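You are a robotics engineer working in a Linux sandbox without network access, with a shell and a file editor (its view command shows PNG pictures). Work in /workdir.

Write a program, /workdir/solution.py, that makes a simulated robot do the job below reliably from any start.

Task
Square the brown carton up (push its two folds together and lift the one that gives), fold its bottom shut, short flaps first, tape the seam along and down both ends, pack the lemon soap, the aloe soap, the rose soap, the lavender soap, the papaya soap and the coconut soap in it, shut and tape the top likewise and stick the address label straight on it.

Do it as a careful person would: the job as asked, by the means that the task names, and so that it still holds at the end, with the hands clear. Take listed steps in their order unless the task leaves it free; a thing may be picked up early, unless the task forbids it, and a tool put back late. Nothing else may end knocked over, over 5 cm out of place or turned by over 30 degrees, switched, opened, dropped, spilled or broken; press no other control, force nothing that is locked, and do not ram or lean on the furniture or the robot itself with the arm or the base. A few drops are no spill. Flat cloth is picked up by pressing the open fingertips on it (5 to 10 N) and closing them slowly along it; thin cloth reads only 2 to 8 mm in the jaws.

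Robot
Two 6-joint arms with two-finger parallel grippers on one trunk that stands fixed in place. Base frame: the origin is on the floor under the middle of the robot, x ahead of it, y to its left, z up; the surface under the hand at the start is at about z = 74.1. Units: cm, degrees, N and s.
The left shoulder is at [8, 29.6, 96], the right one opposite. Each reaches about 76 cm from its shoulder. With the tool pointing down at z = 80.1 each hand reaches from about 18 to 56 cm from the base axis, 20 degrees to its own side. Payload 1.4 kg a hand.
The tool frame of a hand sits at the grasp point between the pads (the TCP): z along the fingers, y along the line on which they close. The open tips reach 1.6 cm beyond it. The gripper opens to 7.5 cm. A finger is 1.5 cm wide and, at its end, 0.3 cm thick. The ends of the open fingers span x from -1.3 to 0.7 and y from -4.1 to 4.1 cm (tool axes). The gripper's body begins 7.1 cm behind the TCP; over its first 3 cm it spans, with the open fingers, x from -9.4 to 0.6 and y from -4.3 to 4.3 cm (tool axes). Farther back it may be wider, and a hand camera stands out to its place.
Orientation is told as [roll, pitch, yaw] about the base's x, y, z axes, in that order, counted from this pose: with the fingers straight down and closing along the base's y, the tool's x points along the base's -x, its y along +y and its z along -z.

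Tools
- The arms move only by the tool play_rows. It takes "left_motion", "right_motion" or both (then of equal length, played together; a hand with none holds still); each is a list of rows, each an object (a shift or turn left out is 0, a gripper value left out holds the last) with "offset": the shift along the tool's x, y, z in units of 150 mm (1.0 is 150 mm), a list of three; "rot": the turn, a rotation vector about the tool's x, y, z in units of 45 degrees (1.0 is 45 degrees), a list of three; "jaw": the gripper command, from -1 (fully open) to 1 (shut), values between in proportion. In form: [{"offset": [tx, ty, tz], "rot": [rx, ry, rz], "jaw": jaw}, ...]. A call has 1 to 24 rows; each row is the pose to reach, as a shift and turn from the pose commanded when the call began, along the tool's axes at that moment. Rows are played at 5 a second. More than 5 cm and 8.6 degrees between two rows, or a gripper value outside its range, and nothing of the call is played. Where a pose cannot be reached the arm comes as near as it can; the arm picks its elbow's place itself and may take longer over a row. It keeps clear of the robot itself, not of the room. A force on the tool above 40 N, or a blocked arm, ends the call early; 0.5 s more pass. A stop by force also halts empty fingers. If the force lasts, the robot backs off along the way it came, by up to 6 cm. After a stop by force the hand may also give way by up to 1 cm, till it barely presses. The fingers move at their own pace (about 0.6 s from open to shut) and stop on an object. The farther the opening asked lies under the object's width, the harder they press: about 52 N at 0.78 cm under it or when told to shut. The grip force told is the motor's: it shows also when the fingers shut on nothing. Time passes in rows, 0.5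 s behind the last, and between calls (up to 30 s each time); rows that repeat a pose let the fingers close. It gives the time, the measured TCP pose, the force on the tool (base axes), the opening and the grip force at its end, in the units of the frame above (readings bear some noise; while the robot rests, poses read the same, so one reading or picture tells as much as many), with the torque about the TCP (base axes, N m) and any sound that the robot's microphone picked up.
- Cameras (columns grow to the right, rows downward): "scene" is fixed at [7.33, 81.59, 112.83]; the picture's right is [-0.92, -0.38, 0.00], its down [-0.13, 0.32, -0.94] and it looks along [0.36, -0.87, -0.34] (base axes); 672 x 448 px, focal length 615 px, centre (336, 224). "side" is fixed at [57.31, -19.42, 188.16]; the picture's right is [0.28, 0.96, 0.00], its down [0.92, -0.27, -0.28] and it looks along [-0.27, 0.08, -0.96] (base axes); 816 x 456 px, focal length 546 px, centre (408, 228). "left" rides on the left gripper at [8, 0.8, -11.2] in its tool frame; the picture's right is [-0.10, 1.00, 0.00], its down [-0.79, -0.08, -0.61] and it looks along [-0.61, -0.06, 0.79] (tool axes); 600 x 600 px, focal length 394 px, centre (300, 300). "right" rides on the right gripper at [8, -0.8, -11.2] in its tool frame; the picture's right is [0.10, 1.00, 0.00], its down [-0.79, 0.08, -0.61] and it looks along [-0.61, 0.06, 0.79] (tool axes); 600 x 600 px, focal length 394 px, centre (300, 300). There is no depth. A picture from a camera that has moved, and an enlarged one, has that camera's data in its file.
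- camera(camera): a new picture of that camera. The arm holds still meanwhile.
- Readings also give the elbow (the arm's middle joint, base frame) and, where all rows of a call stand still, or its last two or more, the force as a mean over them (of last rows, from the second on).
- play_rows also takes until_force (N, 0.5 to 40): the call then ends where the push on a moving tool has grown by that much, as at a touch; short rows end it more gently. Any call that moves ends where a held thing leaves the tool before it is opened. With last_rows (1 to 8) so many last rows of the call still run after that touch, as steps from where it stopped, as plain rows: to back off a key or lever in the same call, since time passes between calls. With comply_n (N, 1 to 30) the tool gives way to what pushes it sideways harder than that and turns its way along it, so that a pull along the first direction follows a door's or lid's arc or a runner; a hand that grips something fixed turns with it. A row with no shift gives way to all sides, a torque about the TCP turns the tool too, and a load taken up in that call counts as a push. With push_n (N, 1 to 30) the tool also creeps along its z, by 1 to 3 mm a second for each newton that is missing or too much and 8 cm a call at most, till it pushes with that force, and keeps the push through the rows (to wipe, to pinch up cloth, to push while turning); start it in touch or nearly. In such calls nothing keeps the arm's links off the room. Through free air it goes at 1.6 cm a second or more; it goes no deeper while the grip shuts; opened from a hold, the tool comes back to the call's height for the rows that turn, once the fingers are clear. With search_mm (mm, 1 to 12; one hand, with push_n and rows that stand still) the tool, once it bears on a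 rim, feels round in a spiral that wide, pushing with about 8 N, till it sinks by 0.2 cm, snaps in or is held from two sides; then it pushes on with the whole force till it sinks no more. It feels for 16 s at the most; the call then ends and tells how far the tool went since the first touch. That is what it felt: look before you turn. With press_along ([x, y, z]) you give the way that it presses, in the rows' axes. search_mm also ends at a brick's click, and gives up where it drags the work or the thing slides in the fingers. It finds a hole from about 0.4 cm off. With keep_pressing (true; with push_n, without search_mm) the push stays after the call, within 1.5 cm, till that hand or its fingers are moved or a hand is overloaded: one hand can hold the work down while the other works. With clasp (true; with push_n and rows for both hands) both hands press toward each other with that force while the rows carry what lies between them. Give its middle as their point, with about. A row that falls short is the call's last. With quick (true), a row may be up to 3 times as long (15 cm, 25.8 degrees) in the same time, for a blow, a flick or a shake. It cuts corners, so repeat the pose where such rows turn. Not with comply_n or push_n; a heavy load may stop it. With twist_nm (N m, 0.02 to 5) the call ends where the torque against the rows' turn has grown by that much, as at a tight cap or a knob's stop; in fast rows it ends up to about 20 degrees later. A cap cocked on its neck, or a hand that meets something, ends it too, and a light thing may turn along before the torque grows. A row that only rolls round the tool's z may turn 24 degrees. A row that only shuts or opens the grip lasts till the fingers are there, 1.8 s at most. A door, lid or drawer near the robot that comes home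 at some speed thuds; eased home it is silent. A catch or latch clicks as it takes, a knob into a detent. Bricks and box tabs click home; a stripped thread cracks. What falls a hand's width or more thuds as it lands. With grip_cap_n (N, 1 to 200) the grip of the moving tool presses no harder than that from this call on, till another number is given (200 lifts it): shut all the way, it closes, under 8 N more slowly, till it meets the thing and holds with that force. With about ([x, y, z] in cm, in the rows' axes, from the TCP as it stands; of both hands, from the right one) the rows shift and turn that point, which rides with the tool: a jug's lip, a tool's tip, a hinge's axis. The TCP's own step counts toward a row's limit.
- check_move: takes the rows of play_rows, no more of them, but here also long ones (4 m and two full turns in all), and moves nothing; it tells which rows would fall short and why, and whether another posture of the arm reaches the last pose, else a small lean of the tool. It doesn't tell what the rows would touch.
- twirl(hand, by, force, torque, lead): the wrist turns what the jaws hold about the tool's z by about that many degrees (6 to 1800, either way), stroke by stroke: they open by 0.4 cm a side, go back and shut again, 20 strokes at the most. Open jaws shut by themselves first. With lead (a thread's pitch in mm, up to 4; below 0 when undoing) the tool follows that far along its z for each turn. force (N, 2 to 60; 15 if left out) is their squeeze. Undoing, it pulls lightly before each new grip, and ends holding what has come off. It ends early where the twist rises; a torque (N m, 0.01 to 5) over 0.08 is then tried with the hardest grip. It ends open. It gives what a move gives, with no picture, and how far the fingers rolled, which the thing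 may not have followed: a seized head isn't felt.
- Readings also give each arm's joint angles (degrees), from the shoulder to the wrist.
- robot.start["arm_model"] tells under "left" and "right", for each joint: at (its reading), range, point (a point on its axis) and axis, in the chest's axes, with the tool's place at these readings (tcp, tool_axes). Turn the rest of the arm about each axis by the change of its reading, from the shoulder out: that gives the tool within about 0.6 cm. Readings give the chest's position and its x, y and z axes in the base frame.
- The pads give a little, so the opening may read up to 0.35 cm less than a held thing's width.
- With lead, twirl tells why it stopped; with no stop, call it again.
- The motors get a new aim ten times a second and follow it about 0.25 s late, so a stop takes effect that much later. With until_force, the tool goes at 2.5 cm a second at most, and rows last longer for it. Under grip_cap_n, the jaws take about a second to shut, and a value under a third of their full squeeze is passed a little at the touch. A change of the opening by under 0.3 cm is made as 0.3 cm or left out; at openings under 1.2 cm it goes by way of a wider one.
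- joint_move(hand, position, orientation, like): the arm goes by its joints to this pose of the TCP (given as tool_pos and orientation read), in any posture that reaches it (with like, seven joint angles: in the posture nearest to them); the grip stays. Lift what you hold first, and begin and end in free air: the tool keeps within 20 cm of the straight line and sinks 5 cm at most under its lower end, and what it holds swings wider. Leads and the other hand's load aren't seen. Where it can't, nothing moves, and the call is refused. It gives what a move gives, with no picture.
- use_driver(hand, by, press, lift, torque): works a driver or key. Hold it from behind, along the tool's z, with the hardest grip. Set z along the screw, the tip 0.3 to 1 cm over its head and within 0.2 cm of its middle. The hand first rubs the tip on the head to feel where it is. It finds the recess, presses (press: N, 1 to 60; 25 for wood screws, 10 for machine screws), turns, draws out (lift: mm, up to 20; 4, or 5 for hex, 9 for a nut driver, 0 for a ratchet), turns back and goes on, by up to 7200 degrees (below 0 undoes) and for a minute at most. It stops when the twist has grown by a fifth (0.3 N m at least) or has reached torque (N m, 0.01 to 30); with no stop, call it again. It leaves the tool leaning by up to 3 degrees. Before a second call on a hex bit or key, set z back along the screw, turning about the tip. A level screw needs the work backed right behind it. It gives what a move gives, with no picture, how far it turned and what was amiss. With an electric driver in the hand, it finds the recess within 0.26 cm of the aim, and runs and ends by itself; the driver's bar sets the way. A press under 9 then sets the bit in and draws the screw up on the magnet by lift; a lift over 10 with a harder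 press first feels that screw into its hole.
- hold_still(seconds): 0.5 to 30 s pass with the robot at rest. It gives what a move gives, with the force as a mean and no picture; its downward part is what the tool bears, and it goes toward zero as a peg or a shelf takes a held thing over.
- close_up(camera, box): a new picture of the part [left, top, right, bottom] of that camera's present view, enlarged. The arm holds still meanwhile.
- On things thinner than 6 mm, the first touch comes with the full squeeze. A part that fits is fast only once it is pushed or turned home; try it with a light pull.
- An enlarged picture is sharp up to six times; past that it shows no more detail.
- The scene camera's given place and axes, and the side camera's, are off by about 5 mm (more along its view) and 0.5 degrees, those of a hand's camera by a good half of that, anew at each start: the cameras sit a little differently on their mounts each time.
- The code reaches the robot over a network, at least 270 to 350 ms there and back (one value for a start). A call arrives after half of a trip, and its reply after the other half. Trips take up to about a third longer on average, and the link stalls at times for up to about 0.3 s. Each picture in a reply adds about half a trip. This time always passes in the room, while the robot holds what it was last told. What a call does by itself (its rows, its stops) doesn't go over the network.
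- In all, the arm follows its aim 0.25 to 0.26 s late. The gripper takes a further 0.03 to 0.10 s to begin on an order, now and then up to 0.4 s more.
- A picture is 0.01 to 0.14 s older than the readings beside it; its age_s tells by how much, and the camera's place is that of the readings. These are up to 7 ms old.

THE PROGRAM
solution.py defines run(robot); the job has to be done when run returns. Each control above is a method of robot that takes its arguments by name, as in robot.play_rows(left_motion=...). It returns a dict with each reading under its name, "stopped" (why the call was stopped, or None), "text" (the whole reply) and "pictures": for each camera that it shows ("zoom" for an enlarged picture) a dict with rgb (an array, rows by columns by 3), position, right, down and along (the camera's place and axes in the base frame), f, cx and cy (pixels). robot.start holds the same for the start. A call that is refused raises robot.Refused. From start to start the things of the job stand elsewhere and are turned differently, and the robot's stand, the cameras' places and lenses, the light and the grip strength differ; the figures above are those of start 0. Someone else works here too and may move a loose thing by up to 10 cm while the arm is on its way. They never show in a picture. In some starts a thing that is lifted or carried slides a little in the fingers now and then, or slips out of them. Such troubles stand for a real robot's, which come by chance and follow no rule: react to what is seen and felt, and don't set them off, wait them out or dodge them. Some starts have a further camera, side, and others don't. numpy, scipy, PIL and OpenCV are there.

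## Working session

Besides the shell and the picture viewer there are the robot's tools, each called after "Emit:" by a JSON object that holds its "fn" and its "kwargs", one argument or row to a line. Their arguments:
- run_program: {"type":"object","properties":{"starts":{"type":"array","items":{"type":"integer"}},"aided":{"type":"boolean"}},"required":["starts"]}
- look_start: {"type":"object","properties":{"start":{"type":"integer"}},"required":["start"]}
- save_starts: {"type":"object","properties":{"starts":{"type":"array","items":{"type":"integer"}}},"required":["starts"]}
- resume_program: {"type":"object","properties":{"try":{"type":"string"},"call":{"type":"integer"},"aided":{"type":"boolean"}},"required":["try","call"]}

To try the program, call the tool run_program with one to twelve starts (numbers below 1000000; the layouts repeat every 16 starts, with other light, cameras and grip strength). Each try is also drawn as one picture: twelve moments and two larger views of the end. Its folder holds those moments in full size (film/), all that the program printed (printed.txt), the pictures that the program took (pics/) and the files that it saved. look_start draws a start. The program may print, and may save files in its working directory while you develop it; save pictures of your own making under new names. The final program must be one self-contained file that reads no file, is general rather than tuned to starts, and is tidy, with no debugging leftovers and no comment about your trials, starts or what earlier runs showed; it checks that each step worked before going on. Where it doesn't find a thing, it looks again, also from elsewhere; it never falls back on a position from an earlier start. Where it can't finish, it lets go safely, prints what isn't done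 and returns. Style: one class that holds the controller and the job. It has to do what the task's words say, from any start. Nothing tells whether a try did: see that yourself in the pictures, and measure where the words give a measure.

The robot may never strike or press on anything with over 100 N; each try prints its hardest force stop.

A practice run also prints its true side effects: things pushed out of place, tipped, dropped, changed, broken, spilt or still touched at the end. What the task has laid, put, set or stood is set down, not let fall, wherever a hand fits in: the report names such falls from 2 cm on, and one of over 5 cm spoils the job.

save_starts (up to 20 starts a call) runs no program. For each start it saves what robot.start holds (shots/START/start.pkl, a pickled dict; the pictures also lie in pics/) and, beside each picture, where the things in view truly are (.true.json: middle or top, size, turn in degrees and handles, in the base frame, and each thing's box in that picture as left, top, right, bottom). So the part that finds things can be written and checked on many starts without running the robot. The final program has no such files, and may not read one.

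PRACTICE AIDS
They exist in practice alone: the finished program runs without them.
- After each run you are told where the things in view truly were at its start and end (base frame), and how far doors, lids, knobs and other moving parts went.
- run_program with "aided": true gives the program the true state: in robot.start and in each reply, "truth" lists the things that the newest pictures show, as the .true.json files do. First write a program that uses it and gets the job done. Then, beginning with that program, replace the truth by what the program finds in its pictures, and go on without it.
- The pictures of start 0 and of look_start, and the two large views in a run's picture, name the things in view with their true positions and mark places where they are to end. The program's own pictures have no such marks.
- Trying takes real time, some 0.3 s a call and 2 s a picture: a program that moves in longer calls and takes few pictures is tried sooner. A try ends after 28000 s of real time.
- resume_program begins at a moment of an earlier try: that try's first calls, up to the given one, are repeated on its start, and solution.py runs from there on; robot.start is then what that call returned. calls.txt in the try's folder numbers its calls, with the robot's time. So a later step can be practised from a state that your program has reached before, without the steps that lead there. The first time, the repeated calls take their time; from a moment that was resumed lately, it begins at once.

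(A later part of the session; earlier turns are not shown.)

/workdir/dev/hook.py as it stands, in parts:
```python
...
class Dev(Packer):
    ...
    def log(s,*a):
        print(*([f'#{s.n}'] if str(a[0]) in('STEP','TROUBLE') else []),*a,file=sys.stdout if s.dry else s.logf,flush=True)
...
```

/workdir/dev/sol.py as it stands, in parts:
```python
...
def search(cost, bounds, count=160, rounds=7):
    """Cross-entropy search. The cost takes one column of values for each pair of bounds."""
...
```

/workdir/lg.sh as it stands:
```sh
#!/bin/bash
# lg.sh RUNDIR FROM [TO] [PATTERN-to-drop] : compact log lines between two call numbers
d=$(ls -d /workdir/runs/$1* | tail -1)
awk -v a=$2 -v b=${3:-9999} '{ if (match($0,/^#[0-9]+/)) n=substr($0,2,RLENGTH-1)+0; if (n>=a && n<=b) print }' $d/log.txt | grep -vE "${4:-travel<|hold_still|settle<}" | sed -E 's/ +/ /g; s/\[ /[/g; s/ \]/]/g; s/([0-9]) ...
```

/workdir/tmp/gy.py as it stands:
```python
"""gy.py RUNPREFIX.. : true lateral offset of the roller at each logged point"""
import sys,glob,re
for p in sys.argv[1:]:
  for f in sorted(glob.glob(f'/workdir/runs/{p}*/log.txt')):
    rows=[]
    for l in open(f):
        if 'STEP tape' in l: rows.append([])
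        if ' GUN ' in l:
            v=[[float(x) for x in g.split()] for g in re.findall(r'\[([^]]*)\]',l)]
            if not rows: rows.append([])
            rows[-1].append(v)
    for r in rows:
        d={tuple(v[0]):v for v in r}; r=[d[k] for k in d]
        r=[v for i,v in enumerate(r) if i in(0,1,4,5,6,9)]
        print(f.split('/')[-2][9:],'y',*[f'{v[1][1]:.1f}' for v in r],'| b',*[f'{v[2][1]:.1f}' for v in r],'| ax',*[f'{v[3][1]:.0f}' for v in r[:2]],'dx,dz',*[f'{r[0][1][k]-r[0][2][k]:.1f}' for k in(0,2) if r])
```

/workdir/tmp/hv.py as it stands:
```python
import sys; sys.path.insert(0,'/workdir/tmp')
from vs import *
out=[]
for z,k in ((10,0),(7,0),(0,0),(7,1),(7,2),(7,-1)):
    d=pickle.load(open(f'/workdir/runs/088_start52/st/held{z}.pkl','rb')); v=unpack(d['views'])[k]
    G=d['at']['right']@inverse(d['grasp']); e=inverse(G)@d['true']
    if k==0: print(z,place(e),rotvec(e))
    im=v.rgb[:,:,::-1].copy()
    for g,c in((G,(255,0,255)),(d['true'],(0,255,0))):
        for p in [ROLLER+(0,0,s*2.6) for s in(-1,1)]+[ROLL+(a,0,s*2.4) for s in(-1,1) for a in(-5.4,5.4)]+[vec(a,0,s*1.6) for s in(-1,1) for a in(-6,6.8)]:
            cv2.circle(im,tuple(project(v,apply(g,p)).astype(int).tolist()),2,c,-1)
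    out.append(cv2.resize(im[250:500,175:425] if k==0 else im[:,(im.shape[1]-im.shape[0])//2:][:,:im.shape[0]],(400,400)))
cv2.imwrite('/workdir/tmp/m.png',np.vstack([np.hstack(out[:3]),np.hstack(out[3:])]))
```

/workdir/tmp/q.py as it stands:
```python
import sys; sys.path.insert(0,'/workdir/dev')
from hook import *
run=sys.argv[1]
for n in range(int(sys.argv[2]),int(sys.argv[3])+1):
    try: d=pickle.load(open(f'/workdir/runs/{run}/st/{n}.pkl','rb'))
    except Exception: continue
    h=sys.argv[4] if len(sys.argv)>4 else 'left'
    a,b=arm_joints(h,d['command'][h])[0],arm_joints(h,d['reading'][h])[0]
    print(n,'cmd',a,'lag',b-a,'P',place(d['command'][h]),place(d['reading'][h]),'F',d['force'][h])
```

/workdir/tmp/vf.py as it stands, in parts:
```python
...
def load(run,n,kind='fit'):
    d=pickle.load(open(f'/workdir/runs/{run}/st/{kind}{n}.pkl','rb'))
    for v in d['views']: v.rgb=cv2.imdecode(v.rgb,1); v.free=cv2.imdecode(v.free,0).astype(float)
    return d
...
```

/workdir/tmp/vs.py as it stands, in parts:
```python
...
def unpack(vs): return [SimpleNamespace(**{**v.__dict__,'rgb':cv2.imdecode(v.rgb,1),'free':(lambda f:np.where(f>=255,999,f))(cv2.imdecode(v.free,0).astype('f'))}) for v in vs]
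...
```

```bash
cd /workdir && cat src/b_*.py && cat tmp/vs.py && ls runs | tail -40
```

```text
# The arms

SIDE = {"left": 1.0, "right": -1.0}
OTHER = {"left": "right", "right": "left"}
DOWNWARD = turn(y=180)
JOINT_RANGE = np.array([[-148, 173], [-88, 118], [2, 175], [-88, 88], [2, 178], [-118, 118]], float)
JOINT_STIFFNESS = vec(80, 80, 80, 10, 10, 10)
UPPER_ARM, FOREARM, FOREARM_BEND, WRIST_LINK = 26.4, 25.22, 13.76, 7.4
KNUCKLE = vec(-4.4, 0, -16.63)
TIP = vec(-0.3, 0, 1.6)
WIDE_OPEN = 7.5
NO_LOAD = SimpleNamespace(name=None, width=0, balls=np.zeros((0, 4)), weight=0, centre=TIP)
FINGER_BALLS = np.array([
    [0.1, 0.2, 1.1, 0.5], [-1, 0.2, 1.1, 0.5], [0, 0.4, -0.5, 0.6], [-2.2, 0.4, -0.5, 0.6],
    [-0.2, 0.7, -2.1, 0.8], [-3.3, 0.7, -2.1, 0.8], [-0.4, 0.9, -3.8, 1], [-2.8, 0.9, -3.8, 1],
    [-5.1, 0.9, -3.8, 1], [-0.7, 1.2, -5.8, 1.3], [-4.2, 1.2, -5.8, 1.3], [-7.8, 1.2, -5.8, 1.3]])
PALM_BALLS = np.array(
    [[x, y, -8.8, 2.1] for x in (-1.1, -4.4, -7.7) for y in (-2.6, 2.6)]
    + [[-1.1, 0, -8.8, 2], [-7.7, 0, -10, 2.3], [-4.4, 0, -12.5, 3.2], [-4.4, 0, -16.6, 3.4]]
    + [[x, 0, -12.8, 0.9] for x in (1, 2.7, 4.4, 6.1)] + [[8.9, 0, -12.3, 2]])
LINK_RADII = (4.2, 4.5, 4.2, 4.2, 5.7, 6.6, 6.9, 7.2, 7.5, 3.8)
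SURVEY_POSTURES = np.array([
    [25, 15, 85, 65, 45, 100], [60, -30, 100, 70, 85, 90], [25, -5, 120, 65, 110, 100], [45, -35, 125, 40, 105, 20],
    [20, -35, 120, 70, 90, 0], [-15, 15, 120, 70, 40, -10], [-45, -5, 115, 75, 60, -95], [40, 20, 105, 65, 130, -75],
    [70, -35, 110, 70, 130, -90], [65, -15, 85, 70, 120, -95], [10, -5, 105, 75, 135, -95], [-15, 5, 95, 65, 120, -90],
    [-5, -25, 110, 70, 125, -90]], float)


def arm_joints(hand, tool):
    """Joint angles for a tool pose, and the degrees left to the nearest stop."""
    side = SIDE[hand]
    x, y, z = np.moveaxis(apply(tool, KNUCKLE) - vec(6, 30 * side, 96), -1, 0)
    local = turn(z=-atan2d(y, x)) @ tool @ DOWNWARD
    pitch = atan2d(local[..., 0, 2], local[..., 2, 2])
    roll = -np.degrees(np.arcsin(np.clip(local[..., 1, 2], -1, 1)))
    spin = atan2d(local[..., 1, 0], local[..., 1, 1])
    out, up = np.hypot(x, y) - 2 + WRIST_LINK * sind(pitch), z + WRIST_LINK * cosd(pitch)
    stretch = (out**2 + up**2 - UPPER_ARM**2 - FOREARM**2) / (2 * UPPER_ARM * FOREARM)
    bend = np.degrees(np.arccos(np.clip(stretch, -1, 0.98)))
    q2 = atan2d(out, up) - atan2d(FOREARM * sind(bend), UPPER_ARM + FOREARM * cosd(bend))
    q3 = bend + FOREARM_BEND
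    joints = vec(-side * atan2d(y, x), q2, q3, wrap(pitch + 180 - q2 - q3), 90 + side * roll, side * spin)
    return joints, np.minimum(joint_margin(joints), (0.925 - stretch) * 90)


def outward(hand, point):
    return atan2d(point[1] - 30 * SIDE[hand], point[0] - 6)


def joint_margin(joints):
    return np.minimum(joints - JOINT_RANGE[:, 0], JOINT_RANGE[:, 1] - joints).min(-1)


def arm_chain(hand, joints):
    """The tool pose, and points along the upper arm, the forearm and the wrist."""
    side = SIDE[hand]
    q1, q2, q3, q4, q5, q6 = np.moveaxis(joints, -1, 0)

    def along(angle):
        return vec(sind(angle) * cosd(q1), -side * sind(angle) * sind(q1), cosd(angle))

    shoulder = vec(6, 30 * side, 96) + 2 * along(90)
    wrist = shoulder + UPPER_ARM * along(q2) + FOREARM * along(q2 + q3 - FOREARM_BEND)
    knuckle = wrist + WRIST_LINK * along(q2 + q3 + q4)
    axes = turn(z=-side * q1) @ turn(y=q2 + q3 + q4 - 180) @ turn(x=side * (q5 - 90)) @ turn(z=side * q6)
    links = [shoulder + length * along(q2) for length in (16.5, 21)]
    links += [wrist - length * along(q2 + q3 - FOREARM_BEND / 2) for length in (0, 4, 8, 12, 16, 20, 24)]
    links.append(knuckle + 6 * along(q2 + q3 + q4 - 90))
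    return pose(knuckle, axes @ DOWNWARD) @ pose(-KNUCKLE), np.stack(links, -2)


def arm_balls(hand, joints, opening, load):
    """Centres and radii of balls that cover an arm, with their distances from the fingertips."""
    tool, links = arm_chain(hand, joints)
    finger = FINGER_BALLS + vec(0, opening / 2, 0, 0)
    balls = np.r_[finger, finger * vec(1, -1, 1, 1), PALM_BALLS, load]
    centres = balls[:, :3] @ np.swapaxes(tool[..., :3, :3], -1, -2) + place(tool)[..., None, :]
    return (np.concatenate([centres, links], -2), np.r_[balls[:, 3], LINK_RADII],
            np.r_[np.abs(balls[:, 2] - TIP[2]), [20] * len(LINK_RADII)])


def pressing(hand, tool, force, point=TIP):
    """The command under which the soft arm, held at this pose, exerts a force at a point of the tool."""
    joints = arm_joints(hand, tool)[0]
    here = apply(arm_chain(hand, joints)[0], point)
    nudged = apply(arm_chain(hand, joints[..., None, :] + 0.01 * np.eye(6))[0], point)
    levers = (nudged - here[..., None, :]) / 100 / np.radians(0.01)
    torques = (levers * np.asarray(force, float)[..., None, :]).sum(-1)
    return arm_chain(hand, joints + np.degrees(torques / JOINT_STIFFNESS))[0]


def fingertip(point, lean_x, lean_y, yaw):
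    """The tool pose with the fingertips at a point, pointing down and leaning toward +x and +y."""
    return pose(point, turn(lean_y, -lean_x) @ turn(z=yaw) @ DOWNWARD) @ pose(-TIP)


# The errors of a camera are 18 numbers: shift and turn of its mount, then, if it rides on an arm,
# the offsets of the six joints, and shift and turn of the arm's foot.

ERROR_SIZES = np.r_[0.15, 0.15, 0.5, 0.2, 0.2, 0.2, 0.3, 0.3, 0.3, 2.5, 2.5, 2.5, 0.8, 0.5, 0.4, 0.3, 0.8, 0.3]
JOINT_PLAY = vec(0.16, 0.07, 0.07, 0.1, 0.1, 0.1)
JOINT_SAG = vec(0, 0.25, 0.25, 1.1, 1.9, 0) / 30


def nudge(values):
    return pose(values[..., :3], from_rotvec(values[..., 3:6]))


def arm_errors(hand, joints, errors):
    """By how much the joints truly stand off their readings, and how the whole arm is displaced."""
    heights = apply(arm_chain(hand, joints[..., None, :] + 0.01 * np.eye(7, 6))[0], (-3, 0, -10))[..., 2]
    levers = (heights[..., :6] - heights[..., 6:]) / np.radians(0.01)
    foot = shift(6, 30 * SIDE[hand], 96)
    return errors[..., 6:12] - JOINT_SAG * levers, foot @ nudge(errors[..., 12:]) @ inverse(foot)


def true_tool(hand, tool, errors):
    """Where a tool truly is that the robot reads at this pose."""
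    joints = arm_joints(hand, tool)[0]
    offsets, displaced = arm_errors(hand, joints, errors)
    return displaced @ arm_chain(hand, joints + offsets)[0]


def told_tool(hand, tool, errors):
    """What to command, short of the joints' stops, so that a tool truly gets to this pose."""
    offsets, displaced = arm_errors(hand, arm_joints(hand, tool)[0], errors)
    joints = arm_joints(hand, inverse(displaced) @ tool)[0] - offsets
    return arm_chain(hand, np.clip(joints, JOINT_RANGE[:, 0] + 1, JOINT_RANGE[:, 1] - 1))[0]
"""vs.py RUN:N[:view] ... overlay of stored seeks"""
import sys; sys.path.insert(0,'/workdir/dev')
from hook import *
def unpack(vs): return [SimpleNamespace(**{**v.__dict__,'rgb':cv2.imdecode(v.rgb,1),'free':(lambda f:np.where(f>=255,999,f))(cv2.imdecode(v.free,0).astype('f'))}) for v in vs]
if __name__=='__main__':
  out=[]
  for a in sys.argv[1:]:
    run,n,*k=a.split(':'); d=pickle.load(open(f'/workdir/runs/{run}/st/seek{n}.pkl','rb')); v=unpack(d['views'])[int(k[0]) if k else -1]
    shape,marks=MODELS[d['name']]; B=shape(level(*d['values'][:4]),*d['values'][4:]); seen,borne=agreement([v],B,marks,.3)
    im=(v.rgb[:,:,::-1]*np.where(v.free>5,1,.5)[...,None]).astype(np.uint8).copy()
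    for m,s_,b in zip(marks,seen,borne):
        p=project(v,apply(B[m[0]][0],m[1]*B[m[0]][1]))
        if s_>0: cv2.circle(im,tuple(p.astype(int).tolist()),3,(0,255,0) if b/s_>.5 else (255,0,255),-1)
    out.append(cv2.resize(im[:480],(500,400)))
  cv2.imwrite('/workdir/tmp/m.png',np.vstack([np.hstack(out[i:i+2]) for i in range(0,len(out),2)]))
079_start44
080_start44
081_start44
082_start44
083_start49
083_start50
083_start51
083_start60
083_start61
083_start62
084_start52
084_start53
084_start54
084_start55
084_start65
084_start66
084_start76
084_start78
085_start0
085_start10
085_start11
085_start15
085_start52
085_start54
085_start76
085_start8
085_start9
086_start80
086_start89
087_start82
087_start83
087_start84
087_start86
087_start88
087_start90
087_start91
087_start92
087_start94
087_start95
088_start52
```

```bash
cd /workdir && python3 tmp/hv.py
```

```text
10 [0.6 0.3 0.5] [0.2 4.6 0. ]
7 [0.6 0.4 0.4] [ 0.3  4.8 -0.4]
0 [0.6 0.3 0.4] [ 1.2  4.7 -0.2]
```

View /workdir/tmp/m.png

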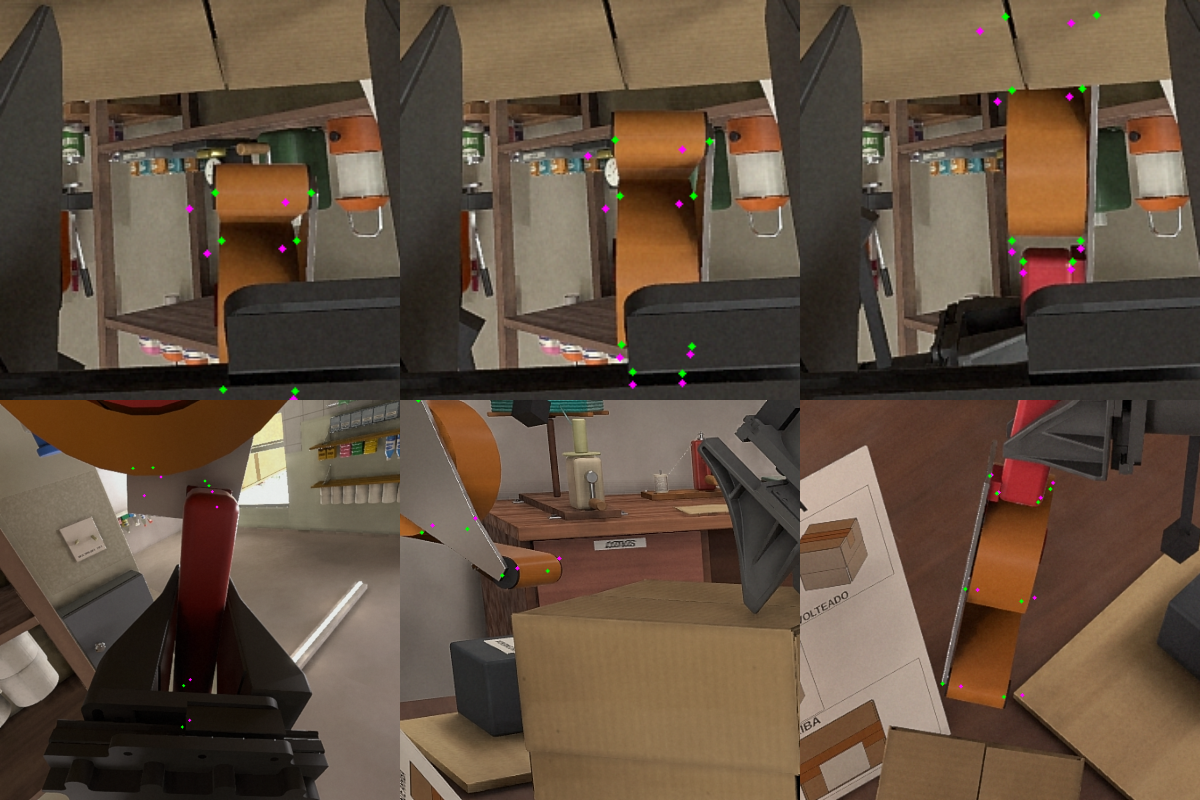

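```bash
cd /workdir && for r in runs/08[347]*; do l=$(grep 'SEEK label' $r/log.txt | tail -1 | cut -c1-90); c=$(grep ' FIT ' $r/log.txt | tail -1 | grep -o 'u-\?[0-9]*' | head -1); n=$(grep -c 'STEP stick_label' $r/log.txt); [ $n -gt 0 ] && echo "${r#runs/} $n $l carton $c"; done; ls runs/087_start84/im | grep label
```

```text
083_start51 1 #944 SEEK label [ 38.4  -3.7  85.3 137.2] q0.99 err[-0.1 -0.1  0.3] 0.2 carton u137
083_start61 1 #983 SEEK label [ 35.1  -8.6  84.8 131.5] q0.98 err[ 0.1 -0.   0.2] -0.5 carton u133
084_start52 1 #1112 SEEK label [ 35.5  -8.2  85.6 130.4] q0.99 err[ 0.  -0.   0.3] 0.4 carton u129
084_start53 1 #1049 SEEK label [ 36.8  -8.8  85.2 135. ] q1.00 err[-0.  -0.   0.3] -1.0 carton u133
084_start55 1 #1187 SEEK label [ 35.7  -8.7  84.8 132.1] q0.99 err[ 0.  -0.1  0.3] 0.1 carton u133
084_start65 1 #1141 SEEK label [ 36.7  -8.9  85.8 134.6] q0.97 err[-0.1 -0.1  0.3] 0.6 carton u134
084_start66 1 #931 SEEK label [ 36.2  -9.3  86.  131.8] q0.85 err[-0.4 -0.3  0.2] -0.2 carton u131
087_start84 1 #998 SEEK label [ 36.1 -11.3  85.7 133.5] q0.96 err[0.2 0.  0.2] 0.5 carton u132
087_start88 1 #1033 SEEK label [ 38.4 -10.9  84.2 135.3] q0.97 err[ 0.2 -0.1  0.3] 0.3 carton u134
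087_start90 1 #939 SEEK label [ 37.5 -11.4  85.5 134.8] q0.78 err[-0.2 -0.3  0.3] 0.8 carton u133
087_start92 1 #955 SEEK label [ 36.5  -7.7  85.4 134.1] q0.92 err[-0.1 -0.2  0.2] 0.1 carton u134
087_start94 1 #939 SEEK label [ 38.6 -10.   85.2 136. ] q0.98 err[ 0.  -0.1  0.2] 0.0 carton u135
087_start95 1 #997 SEEK label [ 38.  -10.5  85.6 133.8] q0.91 err[ 0.1 -0.1  0.3] 0.8 carton u132
963_scene_label.pkl
963_scene_label.png
964_right_label.pkl
964_right_label.png
971_right_label.pkl
971_right_label.png
990_scene_label.pkl
990_scene_label.png
```

```bash
cd /workdir && ./lg.sh 087_start84 955 975 | cut -c1-170; cat > tmp/t9.py <<'E'
import sys; sys.path.insert(0,'/workdir/tmp')
from vs import *
d=pickle.load(open('/workdir/runs/087_start84/st/fit969.pkl','rb')); V=unpack(d['views'])
ims=[v.rgb[:,:,::-1] for v in V[:2]]+[cv2.imread('/workdir/runs/087_start84/im/971_right_label.png')]
cv2.imwrite('/workdir/tmp/m.png',np.hstack([cv2.resize(i,(400,400)) for i in ims]))
E
ls runs/087_start84/st | grep fit9
```

```text
#957 t2288 steer<take_label |R [35.4 -50 84] e[-0.4 0.3 -0.6] F[0 -1 1] w3.5 
#959 t2291 steer<take_label |R [35.7 -50.3 84.9] e[-0.3 0 -0.7] F[0 0 -2] w3.5 
#960 t2293 grip<take_label |R [35.8 -50.3 85.1] e[-0.2 0.1 -0.5] F[0 0 0] w0.0 
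#962 t2301 take_label<stick_label |R [28.4 -50.8 95.4] e[-0.4 0.1 -1] F[0 -1 -1] w0.0 
#963 shot scene label: C[39.2 -8.6 80.4] u132 z[0.3 0.4 57.3] sh90 bot[? 90 ? ?] top[90 90 ? ?] 
#964 shot right label: C[39.2 -8.6 80.4] u132 z[0.3 0.4 57.3] sh90 bot[? 90 ? ?] top[90 90 ? ?] 
touch left [14.1 -20.4 -0.8] 0.6
#969 FIT q0.80 C[39.1 -8.5 80.6] u133 sh88 bot[90 90 90 90] top[90 90 90 90] err[0.1 -0.2 0.3] 1.2 sh-2
#971 shot right label: C[39.2 -8.7 80.3] u132 z[0.8 0 57.3] sh90 bot[? 90 ? ?] top[90 90 90 90] 
#972 t2321 steer<lay_label |R [37.8 -14.2 95.1] e[0.2 -0.1 0.3] F[1 0 1] w0.0 
#974 t2324 steer<lay_label |R [38.1 -14.4 91.9] e[0.3 0.1 0.4] F[0 0 0] w0.0 
#975 t2326 steer<lay_label |R [38.6 -15.2 89.8] e[0 0.1 0.3] F[-2 1 -1] w0.0 
fit918.pkl
fit925.pkl
fit947.pkl
fit969.pkl
fit996.pkl
```

```bash
cd /workdir && python3 tmp/t9.py
```

```text
(no output)
```

View /workdir/tmp/m.png

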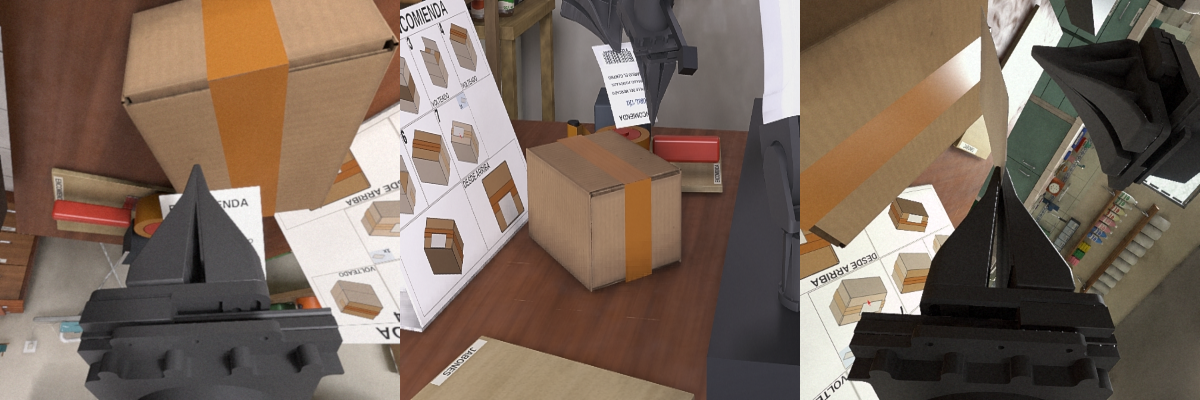

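```bash
cd /workdir && cat > tmp/t9.py <<'E'
import sys,glob; sys.path.insert(0,'/workdir/tmp')
from vs import *
for f in sorted(glob.glob('/workdir/runs/08[47]*/log.txt')):
    o=[]
    for l in open(f):
        m=re.match(r'#(\d+) t\d+ pick_up<take_(\w+)',l)
        if m and float(re.search(r' w([\d.]+)',l).group(1))>5.3:
            n=int(m.group(1)); h='left' if m.group(2)=='soap' else 'right'
            try: a,b=[pickle.load(open(f[:-7]+f'st/{k}.pkl','rb')) for k in(n-1,n)]
            except Exception as e: continue
            want=a['at'][h][2,3]+b['aim'][h][2,3]-a['aim'][h][2,3]
            o.append(f"{h[0]}{b['at'][h][2,3]-want:.1f}")
    print(f.split('/')[-2][-2:],*o)
E
python3 tmp/t9.py
```

```text
52 r-0.1 r0.1 l0.1 l0.0 l-0.0 l-0.1 l-0.0 l0.1 l-0.1 l-0.1 l-0.1 r-0.0 r-0.0
53 r-0.0 r0.0 l0.4 l-0.0 l0.4 l0.1 l-0.1 l0.3 r0.0 r-0.1 r0.1
54
55 r0.0 r-0.0 r0.0 r0.1 r0.0 l0.0 l-0.0 l0.0 l0.0 l0.7 l0.3 r-0.2 r0.1
65 r-0.1 r-0.1 l0.3 l1.5 l0.6 l-0.0 l0.1 l-0.0 l0.1 r-0.1 r-0.1 r-0.1 r0.0
66 r-0.2 r-0.1 l0.0 l-0.1 l-0.1 l0.0 l0.1 l-0.1 r0.1 r-0.2
76 r0.1 r-0.0 r-0.1 r-0.1 r-0.0 r-0.1
78 r0.0 r-0.0 r-0.0 r0.0 r0.1 r-0.1 r0.1 r0.1 r0.1
82 r-0.1 r-0.0 l1.8 l0.0 l0.0 l0.1 l0.1 l0.1 l0.0 l0.1
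83 r-0.1 r-0.1 l-0.1 l0.3 l0.2 l0.0 l0.1 l-0.1 l-0.1 r0.1 r-0.1
84 r-0.0 r-0.0 l-0.1 l-0.1 l0.0 l-0.0 l-0.1 l-0.0 l-0.1 l-0.0 r-0.1 r0.0
86
88 r0.0 r0.0 l0.1 l0.0 l0.2 l0.1 l0.5 l-0.0 l0.1 l0.0 l0.0 l-0.0 r-0.1 r0.1
90 r-0.0 r-0.0 l-0.1 l-0.0 l0.0 l0.0 l0.2 l0.0 r-0.1 r-0.1
91
92 r-0.2 r0.0 l-0.1 l-0.1 l0.0 l0.0 l-0.1 l-0.1 r-0.0 r0.1
94 r0.1 r-0.0 l0.2 l-0.1 l0.0 l0.0 l-1.5 l0.0 l0.2 r-0.1 r-0.0
95 r-0.0 r-0.1 l0.1 l0.0 l-0.0 l0.0 l0.2 l-0.0 l-0.0 r-0.1 r-0.0 r-0.1
```

```bash
cd /workdir && grep -n 'STEP pack' runs/087_start82/log.txt | head -3; N=$(grep 'STEP pack' runs/087_start82/log.txt | head -1 | cut -d' ' -f1 | tr -d '#'); CUT=150 ./lg.sh 087_start82 $N $((N+32))
```

```text
418:#477 STEP pack lemon
441:#503 STEP pack lemon
463:#528 STEP pack lemon
#477 FIT q0.79 C[34.8 0.4 80.4] u134 sh89 bot[90 90 90 90] top[0 -1 -1 -1] err[0.1 0 0.2] 0.8 sh1 f[-1 0 -2 -2]
#477 STEP pack lemon
carry lemon [-1.4 16.2 0 -0.5 2.9 -6.8] 3.4
#480 SEEK lemon [55.6 43.7 79 64.7 4.7] q1.00 err[0 0.2 -0.1] 0.7
#481 t1139 steer<pick_up |L [54.4 41.8 82.4] e[-0.3 0 0.4] F[-2 0 0] w6.7 
#483 t1141 steer<pick_up |L [55.1 42 81] e[0.3 0.2 1.1] F[0 -1 2] w6.7 
#486 t1146 pick_up<take_soap |L [55.1 42 80.8] e[1.2 0.6 4.3] F[0 -1 16] w6.7 
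#487 t1148 grip<pick_up |L [55.3 41.5 78] e[1.4 0.1 1.5] F[0 0 7] w0.0 
#487 TROUBLE the fingers missed the lemon
#487 STEP recover
#488 t1150 withdraw<free_hand |R [28.1 -32 106.5] e[0.1 0 -0.4] F[-1 0 0] w0.0 
#489 t1152 withdraw<free_hand |L [54.1 40.4 84.6] e[-0.4 0.2 -1.1] F[0 1 0] w0.0 
#496 SEEK lemon [53.5 43.9 80.7 55 4.7] q0.75 err[-0.8 0.7 0.6] -67.0
#503 FIT q0.78 C[34.8 0.4 80.4] u135 sh89 bot[90 90 90 90] top[0 -1 -2 -1] err[0.1 0 0.2] 0.8 sh1 f[-1 0 -3 -1]
#503 STEP pack lemon
carry lemon [-1.9 13.8 0.8 -0.9 1.9 -7.3] 3.4
#506 SEEK lemon [53.7 43.9 80.6 58.9 4.7] q0.73 err[-0.6 0.6 0.6] -63.1
#507 t1205 steer<pick_up |L [52.5 41.7 84.4] e[0.1 0.1 0.9] F[0 0 0] w6.7 
#509 t1208 steer<pick_up |L [52.5 41.7 82] e[0.3 0.1 0.8] F[1 0 0] w6.7 
```

```bash
cd /workdir && grep -B6 -A3 'pick_up<take_soap' runs/084_start65/log.txt | grep -v '^--' | sed -n 10,22p | cut -c1-130; ls runs/084_start65/st | grep seek | tr '\n' ' '
```

```text
#479 t1045 take_soap<pack |L [56.6 27.3 85.8] e[0.1 0.2 -0.8] F[1 0 -2] w4.8  
#480 t1049 travel<pack |L [38.3 4.7 100. ] e[0.3 0.2 -0.2] F[0 0 -1] w4.8  
#483 FIT q0.82 C[38.7  3.8 80.7] u142 z[ 0.  -0.  57.3] sh89 bot[90 90 90 90] top[-1 -1 -0 -2] err[-0.2  0.1  0.2] 1.1 sh1 f[]
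#506 t1102 steer<pick_up |L [59.9 36.4 82.7] e[-0.4 0.2 0.4] F[-3 0 0] w6.7  
#507 t1103 settle<steer |L [60.8 36.4 82.3] e[0.1 0.3 0.4] F[-3 1 0] w6.7  
#508 t1104 settle<steer |L [60.2 36.1 81.5] e[-0. 0.2 -0.4] F[3 0 0] w6.7  
#509 t1105 steer<pick_up |L [60.1 36.1 81. ] e[-0.1 0.1 0.8] F[-1 0 5] w6.7  
#510 t1106 settle<steer |L [60.1 36.1 81. ] e[-0.3 0. 1.3] F[-1 -1 5] w6.7  
#511 t1107 settle<steer |L [60.1 36.1 80.9] e[-0.5 -0.1 1.7] F[-2 2 8] w6.7  
#512 t1109 pick_up<take_soap |L [60.1 36.1 80.8] e[-0.5 -0.1 3.3] F[-4 2 13] w6.7  
#513 t1111 grip<pick_up |L [61. 35.1 80.7] e[0.4 -1.1 3.2] F[-3 -1 10] w0.0  
#513 TROUBLE the fingers missed the aloe
#513 STEP recover
seek1056.pkl seek1071.pkl seek1084.pkl seek1093.pkl seek1141.pkl seek280.pkl seek293.pkl seek302.pkl seek370.pkl seek471.pkl seek505.pkl seek523.pkl seek533.pkl seek569.pkl seek601.pkl seek635.pkl seek666.pkl seek817.pkl seek887.pkl seek903.pkl seek972.pkl seek988.pkl 
```

```bash
cd /workdir && grep -E '#(505|523|533) SEEK|carry aloe' runs/084_start65/log.txt; python3 tmp/vs.py 087_start82:480 084_start65:505; python3 tmp/q.py 084_start65 505 512 left | cut -c1-150;  python3 tmp/q.py 087_start82 480 486 left | cut -c1-150
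```

```text
carry aloe [-0.4 21.1  1.6 -0.8  3.6  7.1] 3.5
#505 SEEK aloe [ 61.5  36.   79.3 -12.2   4.7] q0.99 err[-0.5  0.2  0.1] -1.2
#523 SEEK aloe [ 59.4  33.9  78.8 -12.3   4.7] q0.96 err[-0.3  0.1 -0.3] -0.3
carry aloe [-1.5 16.   1.6 -0.7  2.1  7.5] 3.5
#533 SEEK aloe [ 59.6  33.8  78.8 -11.4   4.8] q0.99 err[-0.1 -0.  -0.3] 0.6
505 cmd [ -6.5  51.5  55.6  50.   84.1 -17.9] lag [-0.3 -0.7  0.7  0.1 -0.3  0.3] P [59.1 35.7 87.2] [58.8 35.8 87.5] F [-3.5 -0.9 -0.3]
506 cmd [ -6.4  59.4  51.   46.5  84.4 -16.9] lag [-0.3 -1.2  1.2  0.2 -0.4 -0.3] P [61.  35.8 82.7] [60.6 36.  83.1] F [-3.3 -0.1 -0.3]
507 cmd [ -6.1  60.5  49.8  46.2  84.9 -16.6] lag [-0.6 -0.2 -0.5  0.5 -0.8 -0.5] P [61.4 35.7 82.3] [61.5 36.  82.7] F [-3.   1.2 -0.3]
508 cmd [ -5.9  59.6  51.6  46.   85.2 -16.4] lag [-0.4  0.8 -0.7  0.3 -0.6 -0.1] P [61.  35.5 82.3] [61.  35.7 81.9] F [ 2.6  0.  -0.4]
509 cmd [ -6.   60.5  53.7  42.9  85.  -16.6] lag [-0.2 -0.5 -1.   1.7 -0.4 -0. ] P [61.  35.6 80.6] [60.9 35.7 81.4] F [-0.9  0.4  4.8]
510 cmd [ -6.2  60.8  54.4  41.4  84.8 -16.9] lag [-0.2 -0.9 -1.5  3.  -0.3  0.3] P [61.2 35.8 80.1] [60.9 35.8 81.4] F [-1.1 -0.7  5.3]
511 cmd [ -6.3  61.2  54.9  40.2  84.7 -17.2] lag [-0.1 -1.2 -1.9  4.1 -0.2  0.4] P [61.3 35.8 79.6] [60.9 35.8 81.3] F [-1.9  1.5  7.5]
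512 cmd [ -6.3  62.4  56.3  37.5  84.7 -17.2] lag [-0.1 -2.7 -2.5  6.  -0.4  0.3] P [61.3 35.8 78. ] [60.9 35.8 81.2] F [-3.8  1.5 13.1]
480 cmd [-12.   49.9  58.8  61.7 104.7  49.5] lag [-0.2 -1.4  1.9 -0.7 -0.5  0.4] P [53.3 41.1 86.3] [52.9 41.  86.6] F [-2.3 -0.5 -0.9]
481 cmd [-12.1  55.   59.8  55.3 104.4  47.7] lag [-0.1 -1.1  1.   0.  -0.1  0.4] P [54.3 41.4 81.8] [54.1 41.4 82.2] F [-1.8 -0.5  0.3]
482 cmd [-12.   56.1  58.8  55.2 104.5  47.4] lag [-0.2 -1.   1.   0.1 -0.3  0.3] P [54.6 41.4 81.4] [54.3 41.4 81.8] F [-0.3  0.5 -0.6]
483 cmd [-12.   56.9  61.1  52.1 104.5  47.5] lag [-0.2 -1.2 -0.2  0.2 -0.3 -0. ] P [54.5 41.4 79.7] [54.8 41.6 80.8] F [-0.4 -1.1  1.8]
484 cmd [-11.9  57.4  62.   51.8 104.6  47.8] lag [-0.4 -1.9 -0.7  0.2 -0.4 -0.3] P [54.  41.2 78.9] [54.8 41.5 80.8] F [2.5 0.4 7.4]
485 cmd [-11.8  58.   62.6  51.9 104.8  48. ] lag [-0.3 -2.4 -1.1 -0.1 -0.1 -0.5] P [53.6 41.  78.2] [54.8 41.5 80.8] F [-0.1  0.5  7.9]
486 cmd [-11.8  59.6  63.9  48.9 104.8  48. ] lag [-0.2 -4.2 -2.   2.4  0.4 -0.6] P [53.5 41.  76.3] [54.8 41.6 80.6] F [ 0.2 -0.9 16.5]
```

View /workdir/tmp/m.png

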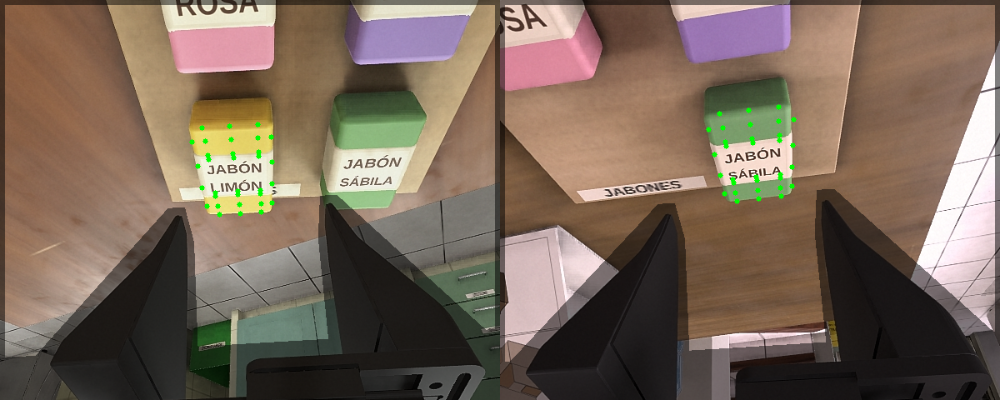

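```bash
cd /workdir && cat > tmp/t9.py <<'E'
import glob,re
for f in sorted(glob.glob('/workdir/runs/08[47]*/log.txt')):
    o='';on=0
    for l in open(f):
        if 'STEP' in l:
            on='STEP tape' in l
            if on:o+='\n   '
        if not on: continue
        m=re.match(r'#\d+ t\d+ (\S+)',l)
        if m and re.search('roll<|round_edge',m.group(1)):
            k={'roll<tape':'T','roll<round_edge':'e','settle<round_edge':'','roll<lay_tape':'L','roll<<genexpr>':'C'}.get(m.group(1),'?')
            o+=k+('+' if 'rip' in l else '')+('!' if 'snap' in l else '')
        if 'TROUBLE' in l: o+=' '+l[12:40].strip()
    if o and '78' not in f and '76' not in f: print(f.split('/')[-2][-2:],o.replace('\n   ',' | '))
E
python3 tmp/t9.py; python3 tmp/gy.py 087_start88 087_start90 087_start92 087_start94 084_start65 084_start66 084_start53 084_start55 | cut -c1-150
```

```text
52  | T+e+eeL+L+eeT+C!T | T+e+eeL+L+eeT+C!T
53  | T+e+eeL+L+eeT+C!T | T+e+++!eeL+L+eeT+C!T the tape doesn't hold the f | T+e++eeL+L+eeT+C!T
55  | T+e++eeL+L+eeT+C!T the tape doesn't hold the f | T+e+eeL+L+eeT+C!T the tape doesn't hold the f | T+e+eeL+L+eeT+C!T the tape doesn't hold the f | T+e+eeL+L+eeT+C!T | T+e++eeL+L+eeT+C!T
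65  | T+e++!eeL+L+eeT+C+!T | T+e+eeL+L+eeT+C!T the tape doesn't hold the f | T+e+eeL+L+eeT+C+!T the tape doesn't hold the f | T+e+++eeL+L+eeT+C+!T
66  | T+e++eeL+L+eeT+C+!T | T+e+eeL+L+eeT+C+!T
82  | T+e++eeL+L+eeT+C+!T
83  | T+e+eeL+L+eeT+C!T | T+!e+eeL the tape has torn off | T+!e+eeL+L+eeT+C+!T
84  | T+e++eeL+L+eeT+C!T | T+e++!eeL+L+eeT+C+!T
88  | T+e+eeL+L+eeT+C!T | T+e++eeL+L+eeT+C+!T
90  | T+e++eeL+L+eeT+C!T | T+e+++eeL+L+eeT+C!T
92  | T+e+eeL+L+eeT+C!T | T+e++!eeL+L+eeT+C+!T
94  | T+e+eeL+L+eeT+C!T | T+e+eeL+L+eeT+C!T
95  | T+e+eeL+L+eeT+C!T | T+!eeeL+! the tape has torn off | T+!e+eeL+L+eeT+C!T
88 y 0.2 0.6 0.0 0.4 -0.0 0.7 | b 0.0 0.7 -0.1 0.4 -0.0 0.7 | ax -0 1 dx,dz -0.2 0.0
88 y 0.2 0.6 0.1 0.6 0.3 0.7 | b 0.0 0.6 0.1 0.5 0.3 0.8 | ax -1 0 dx,dz 0.2 0.2
90 y 0.2 0.8 -0.2 0.7 0.2 0.9 | b -0.0 0.8 -0.3 0.6 -0.0 1.1 | ax -1 -0 dx,dz -0.1 0.1
90 y 0.0 0.5 0.1 0.8 0.3 1.0 | b -0.2 0.5 -0.2 0.4 0.2 1.3 | ax -2 -1 dx,dz 0.6 0.2
92 y -0.2 0.5 -0.4 0.2 -0.3 0.6 | b -0.1 0.7 -0.4 0.4 -0.1 1.5 | ax -0 1 dx,dz 0.2 0.1
92 y -0.1 0.2 0.1 0.3 -0.4 0.6 | b -0.1 0.4 0.1 0.6 -0.1 1.3 | ax -1 -0 dx,dz 0.7 0.6
94 y -0.1 0.4 -0.4 -0.0 -0.3 0.4 | b -0.0 0.6 -0.2 0.3 0.0 0.9 | ax -1 0 dx,dz 0.3 0.0
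94 y 0.1 0.7 -0.2 0.6 0.4 0.9 | b 0.1 0.6 -0.4 0.5 0.3 1.1 | ax -0 -0 dx,dz 0.3 0.3
65 y 0.1 0.5 -0.3 0.5 -0.3 0.6 | b 0.1 0.7 -0.3 0.6 0.1 1.1 | ax -1 0 dx,dz 0.1 0.6
65 y -0.4 0.2 -0.9 -0.1 -0.2 0.4 | b -0.0 0.6 -0.4 0.3 0.0 0.8 | ax -1 0 dx,dz 0.2 0.3
65 y -0.3 0.2 -0.7 0.3 0.1 0.9 | b 0.0 0.5 -0.4 0.6 0.1 1.1 | ax -1 -0 dx,dz 0.2 0.4
65 y 0.1 0.6 -0.1 0.5 0.4 0.8 | b 0.1 0.7 -0.4 0.4 0.3 0.9 | ax -1 1 dx,dz 0.0 0.3
66 y -0.4 0.3 -0.4 0.2 -0.3 0.4 | b -0.1 0.6 -0.2 0.6 0.1 1.2 | ax -1 1 dx,dz -0.1 0.5
66 y -0.2 0.5 -0.4 0.4 -0.3 0.5 | b -0.1 0.5 -0.2 0.7 0.1 0.8 | ax -1 -0 dx,dz 0.1 0.3
53 y -0.0 0.4 -0.6 0.0 -0.2 -0.1 | b 0.0 0.7 -0.3 0.3 -0.1 0.6 | ax -1 0 dx,dz 0.1 -0.1
53 y -0.4 0.4 -0.3 0.2 0.1 0.8 | b 0.0 0.7 -0.3 0.5 0.2 1.0 | ax -0 1 dx,dz -0.2 0.5
53 y -0.4 0.2 -0.6 0.0 -0.1 0.7 | b -0.0 0.6 -0.3 0.5 0.2 1.0 | ax 0 1 dx,dz 0.1 0.4
55 y -0.0 0.5 -0.8 0.3 -0.2 0.7 | b 0.1 0.7 -0.4 0.5 -0.0 1.2 | ax 0 1 dx,dz -0.2 0.0
55 y 0.0 0.5 -0.2 0.1 -0.2 0.9 | b -0.1 0.7 -0.3 0.4 0.0 1.2 | ax -0 1 dx,dz 0.2 0.1
55 y -0.8 0.1 -0.9 -0.3 -0.2 0.9 | b -0.2 0.7 -0.2 0.4 -0.0 1.3 | ax -1 0 dx,dz 0.4 0.1
55 y 0.0 0.6 -0.1 0.4 0.1 1.1 | b 0.0 0.7 -0.2 0.4 0.1 1.3 | ax -0 1 dx,dz 0.1 0.3
55 y 0.1 0.7 0.1 0.5 0.1 0.8 | b -0.0 0.7 -0.2 0.5 0.2 1.1 | ax 0 1 dx,dz 0.3 0.3
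```

```bash
cd /workdir && for r in 087_start84 087_start92 084_start65; do n=$(grep -n 'round_edge.*snap' runs/$r/log.txt | head -1 | cut -d: -f1); echo $r; sed -n "$((n-6)),$((n+6))p" runs/$r/log.txt | sed -E 's/\|L [^|]*w[0-9.]+//; s/ +/ /g; s/believed.*slope/slope/; s/ w2.[0-9]//; s/axis.*carton//' | cut -c1-140; done
```

```text
087_start84
#865 t2087 roll<tape |R [54.5 -25. 101.2] e[3.5 -3.9 0.9] F[5 -5 -5] ; rip, rip
#866 GUN [-12.6 -2.5 110. 7. 1. ] roller [-12.6 -0.2 -2.9] slope 110  moved [ 0. -0.2 -0.4] 0
#867 t2090 roll<round_edge |R [52.1 -21.8 105.9] e[0.8 -1.1 1.1] F[1 0 -3] ; rip
#868 GUN [-12.2 -1. 102. 3. 2. ] roller [-9.2 -0.6 1. ] slope 107  moved [ 0. -0.2 -0.4] 0
#869 t2093 settle<round_edge |R [51.8 -21.4 106. ] e[0. -0.1 2.1] F[1 0 3] ; rip
#870 t2094 settle<round_edge |R [52.3 -21.9 106.2] e[-0.3 0.5 3.3] F[1 0 5] 
#871 t2096 settle<round_edge |R [53. -23.1 102.6] e[0.1 -0.1 1. ] F[0 0 -4] ; snap
#872 GUN [-12.2 -1. 102. 3. 2. ] roller [-13.5 0.7 -3.2] slope 99  moved [ 0. -0.2 -0.4] 0
#873 t2100 roll<round_edge |R [51.2 -21.1 108.1] e[0.4 -0.9 -0.4] F[1 0 -4] 
#874 GUN [-12.1 1. 96. 1. 2. ] roller [-11.2 -0.6 2.1] slope 98  moved [ 0. -0.2 -0.4] 0
#875 GUN [-12.1 1. 96. 1. 2. ] roller [-11.2 -0.7 2.1] slope 98  moved [ 0. -0.2 -0.4] 0
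#876 t2104 roll<round_edge |R [48.6 -17.9 108.8] e[0.5 -0.5 0.4] F[2 0 -4] 
#877 GUN [-10.3 1.3 90. 1. 0.5] roller [-9. -1. 2.2] slope 93  moved [ 0. -0.2 -0.4] 0
087_start92
#827 t1900 roll<tape |R [54.5 -20.3 100.9] e[3.8 -3.4 1. ] F[4 -5 -4] ; rip, rip
#828 GUN [-12.6 -2.5 110. 7. 1. ] roller [-12.5 0.2 -3.1] slope 109  moved [ 0.4 -0.5 -0.3] 1
#829 t1903 roll<round_edge |R [52.1 -16.8 105.7] e[1. -0.3 1.1] F[2 0 -4] ; rip
#830 GUN [-12.2 -1. 102. 3. 2. ] roller [-8.8 -0.5 0.8] slope 106  moved [ 0.4 -0.5 -0.3] 1
#831 t1905 settle<round_edge |R [51.8 -17. 105.6] e[0.3 0.8 2.1] F[2 0 -1] ; rip
#832 t1907 settle<round_edge |R [52.1 -17.4 105.7] e[-0.1 1.5 3.1] F[0 0 4] 
#833 t1908 settle<round_edge |R [52.6 -19.1 102.7] e[0.1 0.5 1.2] F[-1 0 -3] ; snap
#834 GUN [-12.2 -1. 102. 3. 2. ] roller [-13.1 1.3 -2.8] slope 99  moved [ 0.4 -0.5 -0.3] 1
#835 t1912 roll<round_edge |R [50.9 -15.9 107.4] e[0.2 -0.1 -0.9] F[0 1 -4] 
#836 GUN [-12.1 1. 96. 1. 2. ] roller [-10.4 -0.5 1.6] slope 98  moved [ 0.4 -0.5 -0.3] 1
#837 GUN [-12.1 1. 96. 1. 2. ] roller [-10.4 -0.5 1.6] slope 98  moved [ 0.4 -0.5 -0.3] 1
#838 t1916 roll<round_edge |R [48.2 -13. 108.4] e[0.4 0.1 0.3] F[2 0 -4] 
#839 GUN [-10.3 1.3 90. 1. 0.5] roller [-8.3 -0.7 2.2] slope 93  moved [ 0.4 -0.5 -0.3] 1
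084_start65
#323 t716 roll<tape |R [54.7 -25.9 108.8] e[3.4 -3.7 0.4] F[4 -5 -4] ; rip, rip
#324 GUN [-12.6 -2.5 110. 7. 1. ] roller [-12.5 0.5 -3. ] slope 111  moved [ 0.1 -0.1 -0.1] 0
#325 t719 roll<round_edge |R [51.9 -22.2 113.6] e[0.6 -0.4 0.9] F[1 0 -4] ; rip, rip
#326 GUN [-12.2 -1. 102. 3. 2. ] roller [-8.8 -0. 0.9] slope 107  moved [ 0.1 -0.1 -0.1] 0
#327 t721 settle<round_edge |R [51.8 -22.4 113.7] e[-0.4 0.6 1.9] F[2 0 1] ; rip
#328 t722 settle<round_edge |R [52.8 -23.3 113.7] e[-0.3 0.9 3. ] F[2 0 -3] 
#329 t724 settle<round_edge |R [52.9 -24.1 110.8] e[-0.1 0.3 1. ] F[0 0 -4] ; snap
#330 GUN [-12.2 -1. 102. 3. 2. ] roller [-12.7 1. -2.5] slope 101  moved [ 0.1 -0.1 -0.1] 0
#331 t727 roll<round_edge |R [51.4 -21.5 115.4] e[0.5 -0.3 -0.9] F[1 1 -5] 
#332 GUN [-12.1 1. 96. 1. 2. ] roller [-11.1 -0.3 1.6] slope 98  moved [ 0.1 -0.1 -0.1] 0
#333 GUN [-12.1 1. 96. 1. 2. ] roller [-11.1 -0.3 1.6] slope 98  moved [ 0.1 -0.1 -0.1] 0
#334 t730 roll<round_edge |R [48.6 -18.5 116.6] e[0.4 -0.1 0.4] F[1 -1 -3] 
#335 GUN [-10.3 1.3 90. 1. 0.5] roller [-9. -0.3 2.2] slope 92  moved [ 0.1 -0.1 -0.1] 0
```

```bash
cd /workdir && cat > tmp/ed1.py <<'E'
import glob,re,sys
for f in sorted(sum((glob.glob(f'/workdir/runs/{a}*/log.txt') for a in sys.argv[1:]),[])):
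    o='';on=0
    for l in open(f):
        if 'STEP' in l:
            on='STEP tape' in l
            if on:o+='\n'+f.split('/')[-2][-3:]
        if not on: continue
        if re.match(r'#\d+ t\d+ ',l): o+=('+' if 'rip' in l[40:] else '')+('!' if 'snap' in l else '')
        m=re.match(r'#\d+ GUN \[ *(\S+) +(\S+).*roller \[ *(\S+) +(\S+) +(\S+) *\] bel',l)
        if m:
            if float(m.group(1))>-13: o+=f" {float(m.group(3)):.1f},{float(m.group(5)):.1f}"
            if float(m.group(1))>-6: on=0
    if o: print(o[1:])
E
python3 tmp/ed1.py 087
```

```text
t82+ -12.6,-3.6+ -11.9,0.4+ -12.7,-0.8 -11.1,1.3 -11.1,1.3 -9.3,1.7 -9.3,1.7+ -4.4,0.9
t83+ -12.5,-3.9+ -12.6,-0.5 -12.6,-0.5 -11.1,1.6 -12.0,0.9 -8.8,1.2 -8.8,1.2+ -5.0,0.9
t83+! -12.6,-4.6+ -12.6,-1.1 -12.6,-1.1 -11.0,1.3 -11.0,1.3 -9.1,1.0 -9.1,1.0 -5.5,1.0
t83+! -12.7,-4.3+ -12.6,-1.0 -12.6,-1.0 -10.9,1.6 -11.7,0.9 -8.8,0.9 -10.2,1.2+ -4.9,0.9
t84+ -12.4,-3.5+ -12.1,0.1+ -12.4,-1.4 -11.0,1.1 -11.0,1.1 -9.2,1.8 -9.2,1.8+ -4.7,0.9
t84+ -12.6,-2.9+ -9.2,1.0+! -13.5,-3.2 -11.2,2.1 -11.2,2.1 -9.0,2.2 -9.0,2.2+ -4.5,0.9
t88+ -12.7,-3.7+ -12.1,0.1 -12.5,-1.7 -11.3,0.9 -11.3,0.9 -9.4,1.3 -9.4,1.3+ -4.9,0.9
t88+ -12.6,-3.6+ -11.8,0.3+ -12.5,-1.1 -11.0,1.8 -11.6,1.2 -8.9,1.3 -8.9,1.3+ -4.8,0.9
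t90+ -12.5,-3.5+ -11.9,0.5+ -12.6,-1.2 -10.9,1.3 -10.9,1.3 -9.4,1.6 -9.4,1.6+ -4.8,0.9
t90+ -12.6,-3.5+ -8.7,1.0++ -10.1,0.9 -10.7,1.5 -10.7,1.5 -8.5,1.5 -8.5,1.5+ -4.0,0.9
t92+ -12.4,-3.8+ -12.3,-0.0 -12.5,-1.3 -11.2,1.0 -11.2,1.0 -9.3,1.5 -9.3,1.5+ -4.8,0.9
t92+ -12.5,-3.1+ -8.8,0.8+! -13.1,-2.8 -10.4,1.6 -10.4,1.6 -8.3,2.2 -9.3,1.4+ -3.7,0.8
t94+ -12.6,-3.9+ -12.4,-0.2 -12.6,-0.8 -11.1,0.9 -11.1,0.9 -9.3,1.5 -9.3,1.5+ -4.8,1.0
t94+ -12.6,-3.4+ -11.3,0.8 -12.7,-2.3 -11.0,1.5 -11.0,1.5 -9.1,1.6 -9.1,1.6+ -4.5,0.9
t95+ -12.6,-3.6+ -12.0,0.2 -12.7,-1.5 -11.0,1.0 -11.0,1.0 -9.3,1.6 -9.3,1.6+ -4.6,0.9
t95+! -12.7,-3.9 -12.6,-0.4 -12.6,-0.4 -10.8,1.7 -10.8,1.7 -8.8,1.1 -8.8,1.1+! -4.6,1.0
t95+! -12.6,-4.0+ -12.6,-0.8 -12.6,-0.8 -11.1,1.7 -11.9,1.1 -9.0,1.1 -9.0,1.1+ -4.7,0.8
```

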